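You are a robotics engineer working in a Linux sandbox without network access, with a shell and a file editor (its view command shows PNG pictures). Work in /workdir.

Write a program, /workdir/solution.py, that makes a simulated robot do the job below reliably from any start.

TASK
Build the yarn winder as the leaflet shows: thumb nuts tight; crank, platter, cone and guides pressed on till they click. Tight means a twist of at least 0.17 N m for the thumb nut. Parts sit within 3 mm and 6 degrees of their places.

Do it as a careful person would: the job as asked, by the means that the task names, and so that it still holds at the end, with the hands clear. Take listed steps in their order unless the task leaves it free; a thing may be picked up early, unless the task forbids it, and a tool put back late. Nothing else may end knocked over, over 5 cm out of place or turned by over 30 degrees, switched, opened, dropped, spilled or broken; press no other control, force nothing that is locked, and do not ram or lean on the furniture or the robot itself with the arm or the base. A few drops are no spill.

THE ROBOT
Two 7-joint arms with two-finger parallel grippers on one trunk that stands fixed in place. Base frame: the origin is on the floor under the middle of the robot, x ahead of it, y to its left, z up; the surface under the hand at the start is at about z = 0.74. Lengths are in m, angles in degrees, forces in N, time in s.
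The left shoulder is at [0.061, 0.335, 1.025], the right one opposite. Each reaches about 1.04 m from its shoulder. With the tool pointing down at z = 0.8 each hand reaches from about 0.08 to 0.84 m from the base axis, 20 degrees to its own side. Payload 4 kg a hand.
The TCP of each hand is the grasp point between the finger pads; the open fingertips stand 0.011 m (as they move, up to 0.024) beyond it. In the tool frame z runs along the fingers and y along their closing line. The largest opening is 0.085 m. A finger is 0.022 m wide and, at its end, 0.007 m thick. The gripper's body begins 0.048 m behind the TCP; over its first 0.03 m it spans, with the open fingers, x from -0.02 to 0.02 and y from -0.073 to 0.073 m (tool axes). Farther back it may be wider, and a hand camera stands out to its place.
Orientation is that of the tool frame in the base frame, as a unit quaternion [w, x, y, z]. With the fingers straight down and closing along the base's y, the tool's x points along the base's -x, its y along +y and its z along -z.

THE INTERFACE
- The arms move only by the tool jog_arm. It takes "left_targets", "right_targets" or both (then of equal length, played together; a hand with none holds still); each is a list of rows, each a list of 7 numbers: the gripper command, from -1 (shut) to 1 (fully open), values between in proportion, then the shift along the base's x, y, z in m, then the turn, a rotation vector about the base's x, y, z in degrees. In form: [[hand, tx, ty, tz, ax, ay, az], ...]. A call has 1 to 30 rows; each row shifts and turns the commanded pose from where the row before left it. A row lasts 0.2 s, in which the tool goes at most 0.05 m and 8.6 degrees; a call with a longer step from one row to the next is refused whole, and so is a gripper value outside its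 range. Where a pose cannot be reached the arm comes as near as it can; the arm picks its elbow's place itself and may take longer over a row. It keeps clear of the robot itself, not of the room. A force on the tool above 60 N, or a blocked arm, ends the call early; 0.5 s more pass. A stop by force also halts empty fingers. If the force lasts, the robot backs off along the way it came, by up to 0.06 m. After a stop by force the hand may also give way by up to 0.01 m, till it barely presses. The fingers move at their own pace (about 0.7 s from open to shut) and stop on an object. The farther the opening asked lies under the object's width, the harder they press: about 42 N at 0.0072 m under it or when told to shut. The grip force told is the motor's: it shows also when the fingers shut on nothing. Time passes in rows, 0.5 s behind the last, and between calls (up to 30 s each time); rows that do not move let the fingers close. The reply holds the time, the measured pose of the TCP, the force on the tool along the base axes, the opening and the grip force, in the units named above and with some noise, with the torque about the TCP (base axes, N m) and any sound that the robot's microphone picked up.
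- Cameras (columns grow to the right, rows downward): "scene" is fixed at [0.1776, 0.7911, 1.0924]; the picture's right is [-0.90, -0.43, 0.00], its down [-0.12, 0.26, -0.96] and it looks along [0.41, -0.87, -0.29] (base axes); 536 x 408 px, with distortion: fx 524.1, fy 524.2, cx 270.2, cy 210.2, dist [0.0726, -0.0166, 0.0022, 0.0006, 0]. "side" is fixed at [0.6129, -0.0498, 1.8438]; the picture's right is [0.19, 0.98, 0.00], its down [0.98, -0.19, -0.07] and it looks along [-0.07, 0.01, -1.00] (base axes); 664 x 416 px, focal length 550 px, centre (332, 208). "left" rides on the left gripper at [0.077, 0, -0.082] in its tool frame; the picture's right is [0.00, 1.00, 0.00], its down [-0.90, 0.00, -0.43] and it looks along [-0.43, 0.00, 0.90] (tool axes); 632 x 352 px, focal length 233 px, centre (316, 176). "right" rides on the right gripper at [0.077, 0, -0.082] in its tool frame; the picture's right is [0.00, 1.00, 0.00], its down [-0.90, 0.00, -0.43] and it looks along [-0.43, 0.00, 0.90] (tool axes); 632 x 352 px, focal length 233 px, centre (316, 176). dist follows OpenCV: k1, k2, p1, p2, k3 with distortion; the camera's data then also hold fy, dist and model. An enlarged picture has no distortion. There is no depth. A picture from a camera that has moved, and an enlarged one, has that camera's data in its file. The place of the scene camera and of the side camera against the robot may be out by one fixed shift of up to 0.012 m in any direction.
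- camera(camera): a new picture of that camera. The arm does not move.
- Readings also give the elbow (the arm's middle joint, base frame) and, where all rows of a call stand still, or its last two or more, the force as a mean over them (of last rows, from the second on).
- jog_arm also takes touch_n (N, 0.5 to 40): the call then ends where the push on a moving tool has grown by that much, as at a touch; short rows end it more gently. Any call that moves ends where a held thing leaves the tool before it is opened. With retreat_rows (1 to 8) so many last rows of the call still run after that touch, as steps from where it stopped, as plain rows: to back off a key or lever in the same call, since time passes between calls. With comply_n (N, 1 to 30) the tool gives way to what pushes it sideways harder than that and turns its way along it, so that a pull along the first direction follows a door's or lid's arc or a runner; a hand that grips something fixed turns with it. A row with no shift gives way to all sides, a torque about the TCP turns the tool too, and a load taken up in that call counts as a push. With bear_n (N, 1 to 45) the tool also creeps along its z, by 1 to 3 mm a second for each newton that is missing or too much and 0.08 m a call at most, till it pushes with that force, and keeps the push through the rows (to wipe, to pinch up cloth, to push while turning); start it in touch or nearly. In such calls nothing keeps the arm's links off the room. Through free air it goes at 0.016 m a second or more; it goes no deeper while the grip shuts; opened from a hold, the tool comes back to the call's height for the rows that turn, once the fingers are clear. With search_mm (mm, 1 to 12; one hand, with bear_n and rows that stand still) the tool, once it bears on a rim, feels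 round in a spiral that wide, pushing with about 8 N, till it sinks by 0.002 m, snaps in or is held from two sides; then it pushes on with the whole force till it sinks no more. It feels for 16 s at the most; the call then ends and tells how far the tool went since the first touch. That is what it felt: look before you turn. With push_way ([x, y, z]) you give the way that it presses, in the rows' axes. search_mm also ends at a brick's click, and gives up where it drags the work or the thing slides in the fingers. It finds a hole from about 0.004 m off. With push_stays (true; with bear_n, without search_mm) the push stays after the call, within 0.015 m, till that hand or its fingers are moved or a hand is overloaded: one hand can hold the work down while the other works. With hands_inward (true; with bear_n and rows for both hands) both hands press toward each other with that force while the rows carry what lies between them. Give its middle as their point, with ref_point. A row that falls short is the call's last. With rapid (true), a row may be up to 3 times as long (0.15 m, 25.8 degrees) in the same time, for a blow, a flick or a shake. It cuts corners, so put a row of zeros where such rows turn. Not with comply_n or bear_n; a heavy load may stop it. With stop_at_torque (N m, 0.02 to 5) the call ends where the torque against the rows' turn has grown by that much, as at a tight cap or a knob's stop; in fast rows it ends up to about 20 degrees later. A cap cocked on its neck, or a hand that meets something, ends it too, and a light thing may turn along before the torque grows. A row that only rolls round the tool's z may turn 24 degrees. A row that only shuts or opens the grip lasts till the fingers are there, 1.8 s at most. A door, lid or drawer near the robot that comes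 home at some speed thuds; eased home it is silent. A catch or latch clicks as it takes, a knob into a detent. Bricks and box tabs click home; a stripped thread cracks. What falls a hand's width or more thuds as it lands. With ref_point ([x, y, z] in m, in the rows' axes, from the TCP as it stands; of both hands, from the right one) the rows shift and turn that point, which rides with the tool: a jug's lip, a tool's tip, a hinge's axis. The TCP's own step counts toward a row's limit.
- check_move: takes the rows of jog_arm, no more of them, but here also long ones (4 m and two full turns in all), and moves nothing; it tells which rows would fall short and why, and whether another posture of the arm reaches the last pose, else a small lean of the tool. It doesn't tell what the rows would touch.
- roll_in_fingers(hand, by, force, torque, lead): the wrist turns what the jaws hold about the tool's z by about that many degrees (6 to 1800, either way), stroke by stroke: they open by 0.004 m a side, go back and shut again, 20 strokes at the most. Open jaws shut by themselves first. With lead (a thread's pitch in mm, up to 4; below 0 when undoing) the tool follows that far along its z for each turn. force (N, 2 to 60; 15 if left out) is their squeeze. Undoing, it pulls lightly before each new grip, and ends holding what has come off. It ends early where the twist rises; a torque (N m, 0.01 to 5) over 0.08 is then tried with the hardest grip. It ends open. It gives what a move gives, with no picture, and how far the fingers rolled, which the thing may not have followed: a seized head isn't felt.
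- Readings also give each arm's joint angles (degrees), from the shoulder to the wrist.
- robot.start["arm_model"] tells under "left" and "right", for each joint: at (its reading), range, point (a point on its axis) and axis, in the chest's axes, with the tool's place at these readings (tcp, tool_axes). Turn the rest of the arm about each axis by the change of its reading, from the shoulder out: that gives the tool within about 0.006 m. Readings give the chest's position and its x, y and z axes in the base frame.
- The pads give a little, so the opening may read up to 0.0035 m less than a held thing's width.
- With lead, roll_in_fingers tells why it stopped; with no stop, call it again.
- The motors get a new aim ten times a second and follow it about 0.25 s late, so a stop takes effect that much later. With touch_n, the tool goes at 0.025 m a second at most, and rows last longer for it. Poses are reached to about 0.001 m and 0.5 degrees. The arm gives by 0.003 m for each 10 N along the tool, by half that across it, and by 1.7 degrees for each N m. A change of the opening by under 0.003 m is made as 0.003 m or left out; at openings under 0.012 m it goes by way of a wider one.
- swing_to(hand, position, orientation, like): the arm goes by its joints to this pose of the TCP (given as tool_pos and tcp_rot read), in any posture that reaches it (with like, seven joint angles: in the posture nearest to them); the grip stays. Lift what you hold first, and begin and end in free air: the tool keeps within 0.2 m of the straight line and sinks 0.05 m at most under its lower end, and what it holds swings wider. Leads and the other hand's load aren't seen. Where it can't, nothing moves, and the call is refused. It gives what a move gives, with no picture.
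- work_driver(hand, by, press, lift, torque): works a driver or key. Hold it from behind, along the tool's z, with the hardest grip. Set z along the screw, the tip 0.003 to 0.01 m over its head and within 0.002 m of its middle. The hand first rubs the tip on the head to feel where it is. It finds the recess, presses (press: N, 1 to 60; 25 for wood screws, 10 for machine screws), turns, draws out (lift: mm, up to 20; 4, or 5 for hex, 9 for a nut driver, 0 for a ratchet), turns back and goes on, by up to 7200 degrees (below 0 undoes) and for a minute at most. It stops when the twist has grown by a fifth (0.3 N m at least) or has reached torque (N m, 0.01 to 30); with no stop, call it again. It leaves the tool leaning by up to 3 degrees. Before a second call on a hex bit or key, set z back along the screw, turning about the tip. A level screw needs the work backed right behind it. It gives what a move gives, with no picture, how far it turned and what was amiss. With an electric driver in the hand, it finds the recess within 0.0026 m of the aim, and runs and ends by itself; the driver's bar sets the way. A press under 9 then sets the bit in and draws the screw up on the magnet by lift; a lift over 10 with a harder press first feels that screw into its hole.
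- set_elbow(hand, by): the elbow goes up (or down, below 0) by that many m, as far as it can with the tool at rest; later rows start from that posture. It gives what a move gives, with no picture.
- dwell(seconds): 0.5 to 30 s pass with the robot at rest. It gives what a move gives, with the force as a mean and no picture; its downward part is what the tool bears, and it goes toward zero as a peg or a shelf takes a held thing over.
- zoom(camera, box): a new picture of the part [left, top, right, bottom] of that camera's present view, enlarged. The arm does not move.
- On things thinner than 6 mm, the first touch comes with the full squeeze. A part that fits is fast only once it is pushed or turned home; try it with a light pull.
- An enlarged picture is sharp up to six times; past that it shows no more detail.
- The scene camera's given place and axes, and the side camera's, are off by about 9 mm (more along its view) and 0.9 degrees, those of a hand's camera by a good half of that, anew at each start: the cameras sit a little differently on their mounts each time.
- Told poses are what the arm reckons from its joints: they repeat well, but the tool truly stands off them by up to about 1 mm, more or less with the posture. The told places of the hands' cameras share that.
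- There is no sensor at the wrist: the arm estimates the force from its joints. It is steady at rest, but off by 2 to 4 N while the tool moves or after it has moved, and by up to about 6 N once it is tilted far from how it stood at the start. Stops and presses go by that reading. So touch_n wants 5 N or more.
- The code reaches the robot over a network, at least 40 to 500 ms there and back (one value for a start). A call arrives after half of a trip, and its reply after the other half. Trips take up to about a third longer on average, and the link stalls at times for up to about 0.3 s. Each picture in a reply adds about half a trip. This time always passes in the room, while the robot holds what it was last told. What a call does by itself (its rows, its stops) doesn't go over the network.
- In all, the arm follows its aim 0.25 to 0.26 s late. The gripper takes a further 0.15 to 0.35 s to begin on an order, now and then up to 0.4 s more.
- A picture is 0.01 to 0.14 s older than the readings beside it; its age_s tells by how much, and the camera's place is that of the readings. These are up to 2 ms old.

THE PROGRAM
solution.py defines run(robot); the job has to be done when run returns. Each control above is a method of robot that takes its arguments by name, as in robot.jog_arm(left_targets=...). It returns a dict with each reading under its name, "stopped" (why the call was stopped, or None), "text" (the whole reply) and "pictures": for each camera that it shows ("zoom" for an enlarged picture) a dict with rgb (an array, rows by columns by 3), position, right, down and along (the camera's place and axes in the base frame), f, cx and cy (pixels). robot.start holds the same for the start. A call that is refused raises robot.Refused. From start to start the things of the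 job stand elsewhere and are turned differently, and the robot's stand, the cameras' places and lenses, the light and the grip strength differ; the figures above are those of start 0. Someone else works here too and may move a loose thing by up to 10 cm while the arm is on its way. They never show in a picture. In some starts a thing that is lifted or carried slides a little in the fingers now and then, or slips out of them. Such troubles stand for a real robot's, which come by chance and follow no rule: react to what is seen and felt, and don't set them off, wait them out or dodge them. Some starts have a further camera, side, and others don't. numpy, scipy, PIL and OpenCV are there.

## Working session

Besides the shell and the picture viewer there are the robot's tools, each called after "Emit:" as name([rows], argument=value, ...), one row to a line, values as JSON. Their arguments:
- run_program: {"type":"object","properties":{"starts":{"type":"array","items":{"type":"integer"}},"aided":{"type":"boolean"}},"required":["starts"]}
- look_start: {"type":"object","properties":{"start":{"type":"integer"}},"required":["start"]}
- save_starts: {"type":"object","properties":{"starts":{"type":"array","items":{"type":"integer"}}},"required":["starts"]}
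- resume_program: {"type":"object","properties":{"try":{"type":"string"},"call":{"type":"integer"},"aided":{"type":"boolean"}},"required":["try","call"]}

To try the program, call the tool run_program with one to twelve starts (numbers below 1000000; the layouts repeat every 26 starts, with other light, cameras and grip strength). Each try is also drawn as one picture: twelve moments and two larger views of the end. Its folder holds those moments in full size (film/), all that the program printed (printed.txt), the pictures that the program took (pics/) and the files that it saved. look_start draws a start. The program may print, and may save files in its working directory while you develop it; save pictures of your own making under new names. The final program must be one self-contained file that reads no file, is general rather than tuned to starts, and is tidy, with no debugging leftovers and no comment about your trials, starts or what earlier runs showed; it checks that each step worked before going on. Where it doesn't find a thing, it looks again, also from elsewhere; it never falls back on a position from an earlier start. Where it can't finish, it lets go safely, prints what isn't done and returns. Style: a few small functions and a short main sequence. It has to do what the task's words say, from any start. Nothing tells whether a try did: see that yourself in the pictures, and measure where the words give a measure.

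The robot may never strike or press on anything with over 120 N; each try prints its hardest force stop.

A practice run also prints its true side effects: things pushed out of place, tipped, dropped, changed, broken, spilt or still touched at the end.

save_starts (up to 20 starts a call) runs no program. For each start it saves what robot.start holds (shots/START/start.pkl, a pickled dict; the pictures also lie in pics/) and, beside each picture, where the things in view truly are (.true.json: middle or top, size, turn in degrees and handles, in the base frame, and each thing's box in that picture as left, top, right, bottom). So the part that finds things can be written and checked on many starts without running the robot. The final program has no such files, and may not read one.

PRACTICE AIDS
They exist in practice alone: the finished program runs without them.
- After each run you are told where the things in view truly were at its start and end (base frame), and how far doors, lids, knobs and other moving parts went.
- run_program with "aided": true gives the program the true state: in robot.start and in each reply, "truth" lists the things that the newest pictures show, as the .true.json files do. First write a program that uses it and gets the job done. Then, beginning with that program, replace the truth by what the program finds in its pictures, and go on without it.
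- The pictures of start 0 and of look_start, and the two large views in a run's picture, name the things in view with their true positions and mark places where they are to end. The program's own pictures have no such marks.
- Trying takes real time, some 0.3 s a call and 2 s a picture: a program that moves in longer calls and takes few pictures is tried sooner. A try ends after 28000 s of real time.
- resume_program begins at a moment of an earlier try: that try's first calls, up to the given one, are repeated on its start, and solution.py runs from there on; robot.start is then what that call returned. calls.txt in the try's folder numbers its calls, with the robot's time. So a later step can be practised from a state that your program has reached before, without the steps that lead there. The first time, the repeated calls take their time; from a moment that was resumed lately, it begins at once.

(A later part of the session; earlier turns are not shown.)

```bash
cd /workdir && ls && ls src dev runs && cat src/10_geometry.py src/20_kit.py
```

```text
__pycache__
dev
pics
runs
shots
solution.py
src
start0
dev:
base.py
build.sh
cal0.pkl
cal0.py
col.py
collect.py
fit0.py
geo.py
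geo2.py
geo3.py
grip0.py
kin.py
mont.py
tr.py

runs:
003_start0
004_start0
005_start0

src:
10_geometry.py
20_kit.py
30_vision.py
40_hand.py
50_calib.py
"""Builds the yarn winder in the order of its leaflet.

The hand cameras are calibrated on the winder's base. Each part is then found by its colour, located by
fitting its outline, picked up, measured again in the fingers and set on its seat. A part that lies badly
is first stood up on a free spot. Poses are 4 x 4 matrices in m; the kit's drawings are in mm.
"""
from dataclasses import dataclass, field
from functools import cache
from itertools import product

import cv2
import numpy as np
from numpy.linalg import inv, norm
from scipy.optimize import least_squares
from scipy.spatial import ConvexHull
from scipy.spatial.transform import Rotation

MM = 0.001
UP = np.array([0.0, 0.0, 1.0])


class Setback(Exception):
    """A step did not work out; it can be tried again."""


# ---------------------------------------------------------------- geometry

def frame(shift=(0, 0, 0), turn=(0, 0, 0)):
    """The pose with this origin and this rotation vector (degrees)."""
    pose = np.eye(4)
    pose[:3, :3] = cv2.Rodrigues(np.radians(turn))[0]
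    pose[:3, 3] = shift
    return pose


def spin(degrees):
    return frame(turn=(0, 0, degrees))


def pitch(degrees):
    return frame(turn=(0, degrees, 0))


def nudged(pose, shift=(0, 0, 0), turn=(0, 0, 0)):
    """The pose shifted, and turned about its own origin, in the axes that it is given in."""
    return frame(pose[:3, 3] + shift, turn) @ frame(-pose[:3, 3]) @ pose


def turn_between(start, end):
    return Rotation.from_matrix(end[:3, :3] @ start[:3, :3].T).as_rotvec(degrees=True)


def tilt(pose):
    return np.degrees(np.arccos(np.clip(pose[2, 2], -1, 1)))


def heading(vector):
    return np.degrees(np.arctan2(vector[1], vector[0]))


def wrapped(angle, period=360):
    return (angle + period / 2) % period - period / 2


def apply(pose, points):
    return np.asarray(points) @ pose[:3, :3].T + pose[:3, 3]


def lathe(*profile, x=0, y=0):
    """The corners of a convex body of revolution, from (radius, height) pairs in mm."""
    angles = np.linspace(0, 2 * np.pi, 36, endpoint=False)
    return MM * np.array([(x + r * np.cos(a), y + r * np.sin(a), z) for r, z in profile for a in angles])


def block(xs, ys, zs):
    return MM * np.array(list(product(xs, ys, zs)), float)


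def slab(half_outline, zs):
    """The corners of a prism that is symmetric in y, from the (x, y) points of one half in mm."""
    return MM * np.array([(x, side * y, z) for x, y in half_outline for side in (-1, 1) for z in zs], float)


def faces(solid):
    return np.unique(ConvexHull(solid).equations.round(6), axis=0)


def skin(solid, spacing):
    """Points spread over the surface of a convex solid."""
    points = []
    for corners in solid[ConvexHull(solid).simplices]:
        n = int(np.ptp(corners, axis=0).max() / spacing * 1.5) + 1
        points += [np.array([i, j, n - i - j]) @ corners / n for i in range(n + 1) for j in range(n + 1 - i)]
    points = np.array(points)
    kept = np.unique(np.round(points / spacing), axis=0, return_index=True)[1]
    return np.vstack([points[kept], solid[::1 + len(solid) // 20]])

# ---------------------------------------------------------------- the kit

# Colours as ranges of hue (degrees), saturation and value, after white balance on the board.
BOARD_RGB = np.array([100.0, 110.0, 116.0])
RED = (-14, 14, 0.40, 1, 15, 999)
BLUE = (207, 232, 0.42, 1, 15, 999)
YELLOW = (44, 62, 0.58, 1, 30, 999)
BRASS = (36, 52, 0.60, 1, 25, 999)
PINK = (-42, -14, 0.35, 1, 25, 999)
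CREAM = (-180, 360, 0, 0.20, 140, 999)
STEEL = (-180, 360, 0, 0.13, 105, 999)
BLACK = (-180, 360, 0, 0.35, 0, 76)
BEECH = (18, 34, 0.45, 1, 50, 999)


@dataclass
class Grip:
    """Where a part is pinched: along an upright line between two heights (mm, in the part's axes)."""
    width: float
    heights: tuple
    at: tuple = (0, 0)
    spins: tuple = None  # directions in which the hand may stand; None is all round


@dataclass
class Part:
    """A part's drawing and seat, and where it was last seen."""
    name: str
    colours: list
    body: list
    grips: list = ()
    seat: np.ndarray = None  # its final pose, from the middle of the base's top
    lead_in: float = 0  # how far above its seat it meets its pin or hole
    rests: list = field(default_factory=lambda: [np.eye(4)])  # the ways in which it can lie
    teeth: int = 0
    detail: list = None  # a finer drawing than the body, where there is one
    holes: list = ()
    round: bool = True
    pose: np.ndarray = None
    seated: bool = False

    def __post_init__(self):
        self.detail = self.detail or self.body
        self.corners = np.vstack(self.body)
        self.middle = (self.corners.min(0) + self.corners.max(0)) / 2
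        self.radius = norm(self.corners - self.middle, axis=1).max()
        self.faces = [faces(solid) for solid in self.body]
        self.skin = np.vstack([skin(solid, 8 * MM) for solid in self.body])


def gear(name, colour, teeth, y, rests, shaft=True):
    """A gear of module 3 with a hub and, on two of them, a shaft."""
    r = 1.5 * teeth
    tooth = slab([(r - 3.4, 2.5), (r, 1.85), (r + 2.6, 0.7)], (0, 10))
    top = [lathe((10.2, 0), (10.2, 19.6))] + [lathe((7, 0), (7, 49), (6, 50))] * shaft
    rim = [lathe((r - 3.3, 0), (r - 3.3, 10))] + [apply(spin(360 * k / teeth), tooth) for k in range(teeth)]
    grips = [Grip(14, (22, 49))] if shaft else [Grip(20, (11, 19.5)), Grip(2 * r + 4, (0, 10))]
    return Part(name, [colour], [lathe((r + 2, 0), (r + 2, 10))] + top, grips, frame(MM * np.array([0, y, 2])), 18 * MM,
                [pitch(a) for a in rests], teeth, rim + top, [] if shaft else [lathe((3.2, 20))])


def thumb_nut(name, y):
    return Part(name, [BRASS], [lathe((12.2, 0), (12.2, 13))], [Grip(24.4, (0.5, 12.5))],
                frame(MM * np.array([0, y, 28])), 14 * MM, [pitch(0), pitch(90)], holes=[lathe((3, 13))])


def yarn_guide(name, x):
    head = [lathe((5.2, 97), (8.2, 102), (8.2, 105), (6.5, 107)), lathe((6, 86), (8.2, 88.5), (8.2, 91.5), (5.2, 97))]
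    return Part(name, [CREAM], head + [lathe((4, 0), (4, 86))], [Grip(16.4, (88, 105))],
                frame(MM * np.array([x, 122, -12])), 12 * MM, [pitch(0), pitch(87.5)])


def base():
    """The base, drawn as its top face with the guides' holes."""
    return Part("base", [CREAM], [block((-59.8, 59.8), (-139.8, 139.8), (-1, -0.8))],
                holes=[lathe((4.6, -0.5), x=x, y=122) for x in (-36, 36)], round=False)


def kit():
    """The parts in the order of the leaflet."""
    plate_holes = [lathe((r, 6), y=y) for y, r in ((-96, 3.6), (-42, 7.7), (55, 7.7), (96, 3.6))]
    crank = [lathe((4.5, 19), (9.7, 35), (9.3, 47), (6.5, 50), x=46), lathe((11.8, 0), (11.8, 12.5)),
             slab([(-12, 7), (-10.5, 10.5), (-6, 12), (50, 8.5), (54, 7), (55, 4)], (12.5, 19))]
    platter = [lathe((30, 13.5), (30, 19.6), (29, 20.6)), lathe((9, 20), (9, 36), (8, 38)), lathe((12, 0), (12, 14))]
    cone = [lathe((19, 0), (19, 17.7)), lathe((18.2, 17.7), (13.5, 81.6)), lathe((13.5, 81.6), (15.5, 85.6), (13.1, 90))]
    return [
        gear("idler gear", YELLOW, 14, -2.5, (0, 180, 144), shaft=False),
        gear("small gear", RED, 12, 37, (0, 110, 180)),
        gear("large gear", BLUE, 24, -60, (0, 129)),
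        Part("gear plate", [STEEL], [block((-20, 20), (-110, 110), (0, 6))],
             [Grip(40, (0, 6), (0, y), (90, 270)) for y in (6, -18, 30)], frame(MM * np.array([0, -18, 22])), 30 * MM,
             holes=plate_holes, round=False),
        thumb_nut("left thumb nut", 78),
        thumb_nut("right thumb nut", -114),
        Part("crank", [BEECH, BLACK], crank, [Grip(23.6, (2, 18), spins=(0, 180)), Grip(19.2, (33, 48), (46, 0))],
             frame(MM * np.array([0, -60, 40]), (0, 0, -90)), 12 * MM,
             [frame(turn=(side * 90, 0, 0)) for side in (-1, 1)] + [pitch(16)], round=False),
        Part("platter", [CREAM], platter, [Grip(18, (21.5, 36))], frame(MM * np.array([0, 37, 40])), 12 * MM,
             [pitch(a) for a in (0, 37, 141)]),
        Part("winding cone", [PINK], cone, [Grip(31, (52, 87))], frame(MM * np.array([0, 37, 60.6])), 17.4 * MM,
             [pitch(a) for a in (0, 93, 180)]),
        yarn_guide("far yarn guide", 36),
        yarn_guide("near yarn guide", -36),
    ]


# What stands round the base, from the middle of its top.
TABLE_Z, BOARD_Z = -26 * MM, -16 * MM
BOARD = block((-115, 185), (-430, 430), (-60, -16))
FIXTURES = [
    BOARD,
    block((-330, 400), (-900, 600), (-90, -26)),  # table
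    block((-60, 60), (-140, 140), (-20, 0)),  # base
    MM * np.array([(x, y, z) for x, z in ((182, -26), (372, 242), (400, 242), (400, -26)) for y in (-250, 250)]),  # leaflet
    block((-115, 55), (-605, -505), (-30, -4)),  # tray
    block((-28, -6), (-340, -330), (-20, -3)),  # the crank's rest
    *[block((113, 157), (y - 5, y + 5), (-20, -4)) for y in (-78, 62)],  # the plate's rests
    *[lathe((12, -20), (12, 0), x=95, y=y) for y in (-375, 375)],  # the guides' holders
    *[lathe((4, -5), (4, 20), y=y) for y in (-60, -2.5, 37)],  # pins
    *[lathe((r, -5), (r, z), y=y) for y in (-114, 78) for r, z in ((7, 22), (3, 42))],  # studs
]
```

```bash
cd /workdir && cat src/30_vision.py src/40_hand.py src/50_calib.py dev/collect.py dev/build.sh
```

```text
# ---------------------------------------------------------------- seeing

class View:
    """A picture from a hand's camera, placed and balanced with what is known of that camera."""

    def __init__(self, picture, hand, opening):
        self.picture, self.hand, self.opening = picture, hand, opening
        self.told = camera_pose(picture)
        self.pose = self.told @ hand.mount
        self.tool = self.told @ inv(hand.camera)
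        self.f, self.centre = picture["f"], np.array([picture["cx"], picture["cy"]]) - 0.5
        self.rgb = cv2.GaussianBlur(picture["rgb"] * hand.gain.astype(np.float32), (0, 0), 0.7)
        self.hsv = cv2.cvtColor(self.rgb, cv2.COLOR_RGB2HSV)
        self.size = np.array(self.rgb.shape[1::-1])
        self.fingers = self.silhouette(fingers(opening), self.tool)
        self.fingers = cv2.dilate(self.fingers, np.ones((int(self.f / 100) * 2 + 1,) * 2))
        self.masks = {}

    def renewed(self):
        return View(self.picture, self.hand, self.opening)

    def project(self, points):
        local = apply(inv(self.pose), points)
        return self.f * local[..., :2] / np.maximum(local[..., 2:], 0.01) + self.centre

    def at_height(self, pixel, z):
        ray = self.pose[:3, :3] @ np.append((pixel - self.centre) / self.f, 1)
        return self.pose[:3, 3] + ray * (z - self.pose[2, 3]) / ray[2]

    def scale(self, point):
        """Pixels a metre at this point."""
        return self.f / max(apply(inv(self.pose), point)[2], 0.01)

    def shows(self, pixels):
        """Which pixels are inside the picture and not behind the fingers."""
        inside = ((pixels > 3) & (pixels < self.size - 4)).all(-1)
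        return inside & (read(self.fingers, pixels) == 0)

    def silhouette(self, solids, pose):
        image = np.zeros(self.size[::-1], np.uint8)
        for solid in solids:
            pixels = np.clip(self.project(apply(pose, solid)), -1e4, 1e4)
            cv2.fillConvexPoly(image, cv2.convexHull(np.round(16 * pixels).astype(np.int32)), 1, shift=4)
        return image

    def mask(self, *colours):
        if colours not in self.masks:
            h, s, v = cv2.split(self.hsv)
            found = [((h - h0) % 360 <= h1 - h0) & (s >= s0) & (s <= s1) & (v >= v0) & (v <= v1)
                     for h0, h1, s0, s1, v0, v1 in colours]
            self.masks[colours] = (np.any(found, 0) & (self.fingers == 0)).astype(np.float32)
        return self.masks[colours]


def camera_pose(picture):
    axes = np.column_stack([picture[axis] for axis in ("right", "down", "along")])
    return frame(picture["position"], Rotation.from_matrix(axes).as_rotvec(degrees=True))


def read(image, pixels):
    columns, rows = np.moveaxis(np.round(np.clip(pixels, 0, np.array(image.shape[1::-1]) - 1)).astype(int), -1, 0)
    return image[rows, columns]


def rim(view, solid):
    """Points round a convex solid's silhouette, and the outward normals there in the picture."""
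    pixels = view.project(solid)
    first = cv2.convexHull(pixels.astype(np.float32), returnPoints=False)[:, 0]
    second = np.roll(first, -1)
    sides = pixels[second] - pixels[first]
    lengths = norm(sides, axis=1) + 1e-9
    ends = np.cumsum(lengths)
    along = np.linspace(0, ends[-1], int(np.clip(ends[-1] / 3, 8, 300)), endpoint=False)
    k = np.searchsorted(ends, along, side="right")
    share = ((ends[k] - along) / lengths[k])[:, None]
    return share * solid[first[k]] + (1 - share) * solid[second[k]], sides[k, ::-1] * (1, -1) / lengths[k, None]


def outline(view, part, pose, fine=True):
    """The visible points of a part's outline and holes, with normals that point out of its material."""
    solids = part.detail if fine else part.body
    points, normals = map(np.vstack, zip(*[rim(view, apply(pose, solid)) for solid in solids]))
    outer = read(view.silhouette(solids, pose), view.project(points) + 1.6 * normals) == 0
    points, normals = points[outer], normals[outer]
    if fine and apply(inv(pose), view.pose[:3, 3])[2] > 0.04:
        for hole in part.holes:
            hole_points, hole_normals = rim(view, apply(pose, hole))
            points, normals = np.vstack([points, hole_points]), np.vstack([normals, -hole_normals])
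    shown = view.shows(view.project(points))
    return points[shown], normals[shown]


def edges(view, part, points, normals, reach):
    """The pixel within reach (m) of each outline point where the part's edge is, and how clear that edge is."""
    reach = max(reach * view.scale(points.mean(0)), 1.5)
    step = max(reach / 10, 0.5)
    n, pad = int(reach / step), 4
    offsets = step * np.arange(-n - pad, n + pad + 1)
    pixels = view.project(points)
    x, y = np.float32(pixels[:, None] + normals[:, None] * offsets[:, None]).transpose(2, 0, 1)
    colour, own = (cv2.remap(image, x, y, cv2.INTER_LINEAR, borderMode=cv2.BORDER_REPLICATE)
                   for image in (view.rgb, view.mask(*part.colours)))
    change = norm(np.gradient(colour, axis=1), axis=2) * 2
    span = np.arange(pad, pad + 2 * n + 1)
    ending = np.mean([own[:, span - k] - own[:, span + k] for k in range(1, pad + 1)], 0)
    clarity = change[:, span] / (change[:, span] + 25) * (0.3 + np.clip(ending, -0.2, 0.7))
    best = np.argmax(clarity * np.exp(-0.5 * (offsets[span] / reach) ** 2), 1)
    index = np.arange(len(best))
    before, peak, after = (change[index, span[best] + k] for k in (-1, 0, 1))
    shift = offsets[span[best]] + step * np.clip(0.5 * (after - before) / np.maximum(2 * peak - before - after, 1e-3), -1, 1)
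    found = pixels + normals * shift[:, None]
    return found, np.minimum(clarity[index, best] / 0.25, 1) * view.shows(found)


def refine(part, pose, views, reaches=(3, 2, 1.5, 1, 1), slack=(20, 30), fine=True):
    """Move a pose till the part's outline lies on the edges in the views. Slack is its doubt in mm and degrees."""
    guess, middle = pose, frame(part.middle)
    doubt = np.concatenate([np.broadcast_to(slack[0], 3) * MM, np.radians(np.broadcast_to(slack[1], 3))])
    for reach in MM * np.array(reaches):
        centred = pose @ middle
        rows = [np.diag(1 / doubt)]
        wanted = [np.concatenate([(guess @ middle - centred)[:3, 3], np.radians(turn_between(pose, guess))]) / doubt]
        for view in views:
            points, normals = outline(view, part, pose, fine)
            if len(points) < 8:
                continue
            found, weights = edges(view, part, points, normals, reach)
            pixels, scale = view.project(points), view.scale(centred[:3, 3])
            miss = ((found - pixels) * normals).sum(1)
            slope = np.column_stack([normals, -((pixels - view.centre) * normals).sum(1) / view.f]) @ view.pose[:3, :3].T
            slope *= view.f / apply(inv(view.pose), points)[:, 2:]
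            weights = np.sqrt(weights / (1 + (miss / max(reach * scale / 3, 0.6)) ** 2)) / 2
            rows.append(np.hstack([slope, np.cross(points - centred[:3, 3], slope)]) * weights[:, None])
            wanted.append(miss * weights)
        change = np.linalg.lstsq(np.vstack(rows), np.concatenate(wanted), rcond=None)[0]
        pose = nudged(centred, change[:3], np.degrees(change[3:])) @ inv(middle)
    return pose


def agreement(part, pose, views, fine=True):
    """The share of the part's visible outline that the views bear out; 0 if they hardly show it."""
    hits = []
    for view in views:
        points, normals = outline(view, part, pose, fine)
        if len(points) >= 8:
            found, weights = edges(view, part, points, normals, 1.5 * MM)
            near = norm(found - view.project(points), axis=1) < max(0.6 * MM * view.scale(points.mean(0)), 1.1)
            hits.extend(weights * near)
    return np.sum(hits) / max(len(hits), 30)

# ---------------------------------------------------------------- the arms

DOWN = pitch(180)
FULL_OPENING = 85
UPPER_ARM, FOREARM, WRIST_TO_TCP = 0.4208, 0.3143, 0.309


def fingertip(opening):
    """How far the fingertips stand beyond the TCP (mm); they swing back as they open."""
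    return np.sqrt(57 ** 2 - (opening / 2 - 5.5) ** 2) - 33


def fingers(opening):
    """The pads and links of both fingers, in the tool's axes."""
    y, z = opening / 2, fingertip(opening)
    pad = [(y, z), (y + 7, z), (y + 13, z - 8), (y + 14, z - 38), (y, z - 38)]
    link = [(y, z - 37), (y + 28, z - 46), (y + 32, z - 56), (62 + y / 5, -80), (min(y, 14), -80), (min(y, 18), -58)]
    return [MM * np.array([(x, side * y, z) for x in (-width, width) for y, z in shape])
            for width, shape in ((11, pad), (15, link)) for side in (-1, 1)]


@cache
def hand_skin(opening):
    """Points on the fingers, the palm, the cameras and the wrist."""
    body = [block((-20, 20), (-35, 35), (-100, -48)), block((-53, 0), (-20, 20), (-120, -78)),
            block((50, 97), (-14, 14), (-115, -80)), block((0, 75), (-46, 46), (-165, -135))]
    wrist = lathe((39, -95), (47, -350))
    solids = zip(fingers(opening) + body + [wrist], [5, 5] + [10] * 6 + [20])
    return np.vstack([skin(solid, spacing * MM) for solid, spacing in solids])


class Hand:
    """One arm with its gripper and camera."""

    def __init__(self, robot, name):
        self.robot, self.name, self.reading = robot, name, robot.start
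        self.side = 1 if name == "left" else -1
        self.shoulder = np.array([0.06, 0.33 * self.side, 1.025])
        self.camera = inv(self.pose) @ camera_pose(robot.start["pictures"][name])
        self.mount, self.gain = np.eye(4), np.ones(3)  # what calibration adds to the camera's told data
        self.grip = 1.0

    def __getitem__(self, key):
        return self.reading[f"{self.name}_{key}"]

    @property
    def pose(self):
        return frame(self["tool_pos"], Rotation.from_quat(np.roll(self["tcp_rot"], -1)).as_rotvec(degrees=True))

    @property
    def opening(self):
        return self["opening"] / MM

    def call(self, control, **arguments):
        try:
            self.reading = getattr(self.robot, control)(**arguments)
        except self.robot.Refused as refusal:
            raise Setback(f"{control} was refused: {refusal}") from None
        return self.reading["stopped"]

    def wrist(self, pose):
        return pose[:3, 3] - WRIST_TO_TCP * pose[:3, 2] - self.shoulder

    def posture(self, pose):
        """The joint angles with the elbow straight up, as signed for the right arm's first and the left arm's last."""
        wrist = self.wrist(pose)
        bend = np.arccos(np.clip((wrist @ wrist - UPPER_ARM ** 2 - FOREARM ** 2) / (2 * UPPER_ARM * FOREARM), -1, 1))
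        raised = np.arccos(wrist[2] / norm(wrist)) - np.arctan2(FOREARM * np.sin(bend), UPPER_ARM + FOREARM * np.cos(bend))
        rest = inv(spin(heading(wrist)) @ pitch(np.degrees(raised + bend))) @ pose @ spin(180)
        return np.array([heading(wrist), np.degrees(raised), 0, np.degrees(bend),
                         heading(rest[:, 2]), tilt(rest), heading(rest[2] * (-1, 1, 1, 1))])

    def strain(self, pose):
        """0 for an easy posture, more toward the joints' limits, infinite beyond them."""
        _, _, _, bend, twist, flex, roll = self.posture(pose)
        excess = np.array([(45 - bend) / 31, (bend - 120) / 20, (abs(twist) - 70) / 70,
                           (30 - flex) / 20, (flex - 97) / 15, (abs(roll) - 125) / 32])
        return np.inf if excess.max() > 1 else np.sum(np.maximum(excess, 0) ** 2)

    def swing(self, goal):
        """Go by the joints to a pose in free air, which also brings the elbow back up."""
        like = self.posture(goal) * (-self.side, 1, 1, 1, self.side, 1, self.side)
        orientation = np.roll(Rotation.from_matrix(goal[:3, :3]).as_quat(), 1)
        if self.call("swing_to", hand=self.name, position=goal[:3, 3].tolist(), orientation=orientation.tolist(),
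                     like=like.tolist()):
            raise Setback(f"the {self.name} arm was stopped: {self.reading['stopped']}")

    def jog(self, *path, stride=0.045, pause=0, **options):
        """Move along straight lines through the poses. Returns why the arm stopped early, if it did."""
        rows = []
        for start, end in zip((self.pose,) + path, path):
            shift, turn = (end - start)[:3, 3], turn_between(start, end)
            count = int(max(norm(shift) / stride, norm(turn) / 8.4)) + 1
            rows += [[self.grip, *(shift / count).tolist(), *(turn / count).tolist()]] * count
        rows += [[self.grip] + [0.0] * 6] * pause
        for k in range(0, len(rows), 30):
            if self.call("jog_arm", **{f"{self.name}_targets": rows[k:k + 30]}, **options):
                break
        return self.reading["stopped"]

    def settle(self, goal):
        """Take out what is left of the way to a pose."""
        for _ in range(4):
            if norm((goal - self.pose)[:3, 3]) < 0.35 * MM and norm(turn_between(self.pose, goal)) < 0.2:
                return
            if self.jog(goal, stride=0.02, pause=1):
                raise Setback(f"the {self.name} arm was stopped: {self.reading['stopped']}")

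    def open_to(self, opening):
        self.grip = float(np.clip(2 * opening / FULL_OPENING - 1, -1, 1))
        self.jog(pause=2)

    def view(self, point=None, radius=None):
        """A picture; with a point, enlarged so that it shows that radius round it."""
        if point is None:
            return View(self.robot.camera(camera=self.name)["pictures"][self.name], self, self.opening)
        wide = self.robot.start["pictures"][self.name]
        size = np.array(wide["rgb"].shape[1::-1])
        x, y, z = apply(inv(self.pose @ self.camera @ self.mount), point)
        centre = wide["f"] * np.array([x, y]) / z + (wide["cx"], wide["cy"])
        half = size / 2 * np.clip(2 * wide["f"] * radius * norm([x, y, z]) / z ** 2 / size[1], 0.2, 1)
        corner = np.clip(centre - half, 0, size - 2 * half)
        box = np.round([*corner, *(corner + 2 * half)]).astype(int).tolist()
        return View(self.robot.zoom(camera=self.name, box=box)["pictures"]["zoom"], self, self.opening)

    def aimed(self, point, distance, roll, lean):
        """The pose from which the camera sees a point clear of the fingers. Lean is away from the shoulder."""
        pose = spin(heading(point - self.shoulder)) @ pitch(-lean) @ spin(roll) @ DOWN
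        return frame(point - apply(pose @ self.camera, distance * np.array([0, -0.17, 0.985]))) @ pose

# ---------------------------------------------------------------- calibration

BASE_TOP = 0.766  # first guess; the cameras measure it


def spot_base(view, winder):
    """The base's pose from a bright oblong with a dark surround in a plan of the picture, or None."""
    cell, size = 4 * MM, 260
    plan_pose = frame(view.at_height(view.centre, BASE_TOP)) @ frame(cell * np.array([-size / 2, -size / 2, 0]))
    cells = np.dstack([*np.indices((size, size)), np.zeros((size, size))])
    plan = read(view.rgb.min(2), view.project(apply(plan_pose, cell * cells))).astype(np.float32)
    across = cell * (cells[:80, :80] - (39.5, 39.5, 0))
    found = []
    for angle in range(-90, 90, 3):
        beyond = (np.abs(apply(spin(-angle), across))[..., :2] - (0.06, 0.14)).max(2)
        inner, border = beyond < 0, (beyond >= 0) & (beyond < 0.015)
        contrast = cv2.filter2D(plan, -1, np.float32(inner / inner.sum() - border / border.sum()))
        i, j = np.unravel_index(contrast.argmax(), contrast.shape)
        found.append((contrast.max(), angle, plan_pose @ frame(cell * np.array([i - 0.5, j - 0.5, 0])) @ spin(angle)))
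    pose = max(found, key=lambda item: item[:2])[2]
    balance(view.hand, [view], pose)
    view = view.renewed()
    pose = refine(winder, pose, [view], (8, 6, 4, 3, 2, 2))
    holes = np.array([hole.mean(0) for hole in winder.holes])
    pose = min(pose, pose @ spin(180), key=lambda p: read(view.rgb, view.project(apply(p, holes))).sum())
    return frame(pose[:3, 3]) @ spin(heading(pose[:, 0])) if agreement(winder, pose, [view]) > 0.6 else None


def balance(hand, views, base_pose):
    """Set a camera's white balance by the board beside the base."""
    grid = np.array(list(product(np.linspace(-0.1, 0.1, 21), np.linspace(0.16, 0.3, 8), [BOARD_Z])))
    points = apply(base_pose, np.vstack([grid, grid * (1, -1, 1)]))
    colours = np.vstack([read(v.picture["rgb"], v.project(points))[v.shows(v.project(points))] for v in views])
    if len(colours) > 20:
        hand.gain = BOARD_RGB / np.maximum(np.median(colours, 0), 1)


def calibrate(hand, views, winder, pose):
    """Find how the camera sits on its mount, and the base's pose, from views of the base from several sides."""
    balance(hand, views, pose)
    for reach in (8, 5, 3, 2, 1.5):
        views, seen = [view.renewed() for view in views], []
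        for view in views:
            own = refine(winder, pose, [view], (14, 10, 6, 3), (10, 2)) if reach > 5 else pose
            points, normals = outline(view, winder, own)
            if len(points) >= 8:
                seen.append((view, apply(inv(own), points), normals, *edges(view, winder, points, normals, reach * MM)))

        def corrected(x):
            return hand.mount @ frame(x[:3] * MM, x[3:6]), nudged(pose, x[6:9] * MM, x[9] * UP)

        def misses(x):
            mount, base_pose = corrected(x)
            rows = [0.02 * x]
            for view, points, normals, found, weights in seen:
                view.pose = view.told @ mount
                rows.append(((view.project(apply(base_pose, points)) - found) * normals).sum(1) * weights)
            return np.concatenate(rows)

        hand.mount, pose = corrected(least_squares(misses, np.zeros(10), loss="soft_l1", f_scale=0.3).x)
    return pose


import pickle, time
def run(robot):
    hands=[Hand(robot,n) for n in ('left','right')]
    w=base();out={'start':robot.start}
    park=lambda h:h.swing(frame((0.4,0.45*h.side,1.05))@spin(heading(np.array([0.34,0.12*h.side]))+90)@DOWN)
    park(hands[1]);h=hands[0]
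    h.swing(h.aimed(np.array([0.6,0,0.766]),0.42,120,25));v=h.view();out['first']=v.picture
    t=time.time();pose=spot_base(v,w);print(pose[:3,3],heading(pose[:,0]),time.time()-t)
    for h in hands:
        vs=[]
        for d,roll,lean in ((0.24,40,20),(0.32,110,20),(0.24,180,35),(0.32,250,20),(0.24,315,40)):
            g=h.aimed(pose[:3,3],d,roll,lean);print(np.round(g[:3,3],3),np.round(h.posture(g)),h.strain(g))
            h.swing(g);h.call('dwell',seconds=0.5);vs.append(h.view())
        out[h.name+'cal']=[v.picture for v in vs]
        t=time.time();pose=calibrate(h,vs,w,pose)
        print(h.name,'base',np.round(pose[:3,3],4),np.round(heading(pose[:,0]),2),'mount',np.round(h.mount[:3,3]*1e3,1),np.round(turn_between(np.eye(4),h.mount),2),h.gain,[round(agreement(w,pose,[v.renewed()]),2) for v in vs],time.time()-t)
        vs=[]
        for y,roll in ((0.36,270),(0.30,180),(0.36,90),(0.1,180)):
            g=h.aimed(apply(pose,[0.04,y*h.side,-0.016]),0.36,roll,15);print(np.round(g[:3,3],3),np.round(h.posture(g)),h.strain(g))
            h.swing(g);vs.append(h.view())
        out[h.name+'sur']=[v.picture for v in vs]
        park(h)
    pickle.dump(out,open('views.pkl','wb'))
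#!/bin/bash
# build.sh [extra files...]
cd /workdir; cat src/*.py "$@" > solution.py; python3 -m py_compile solution.py; wc -l solution.py
```

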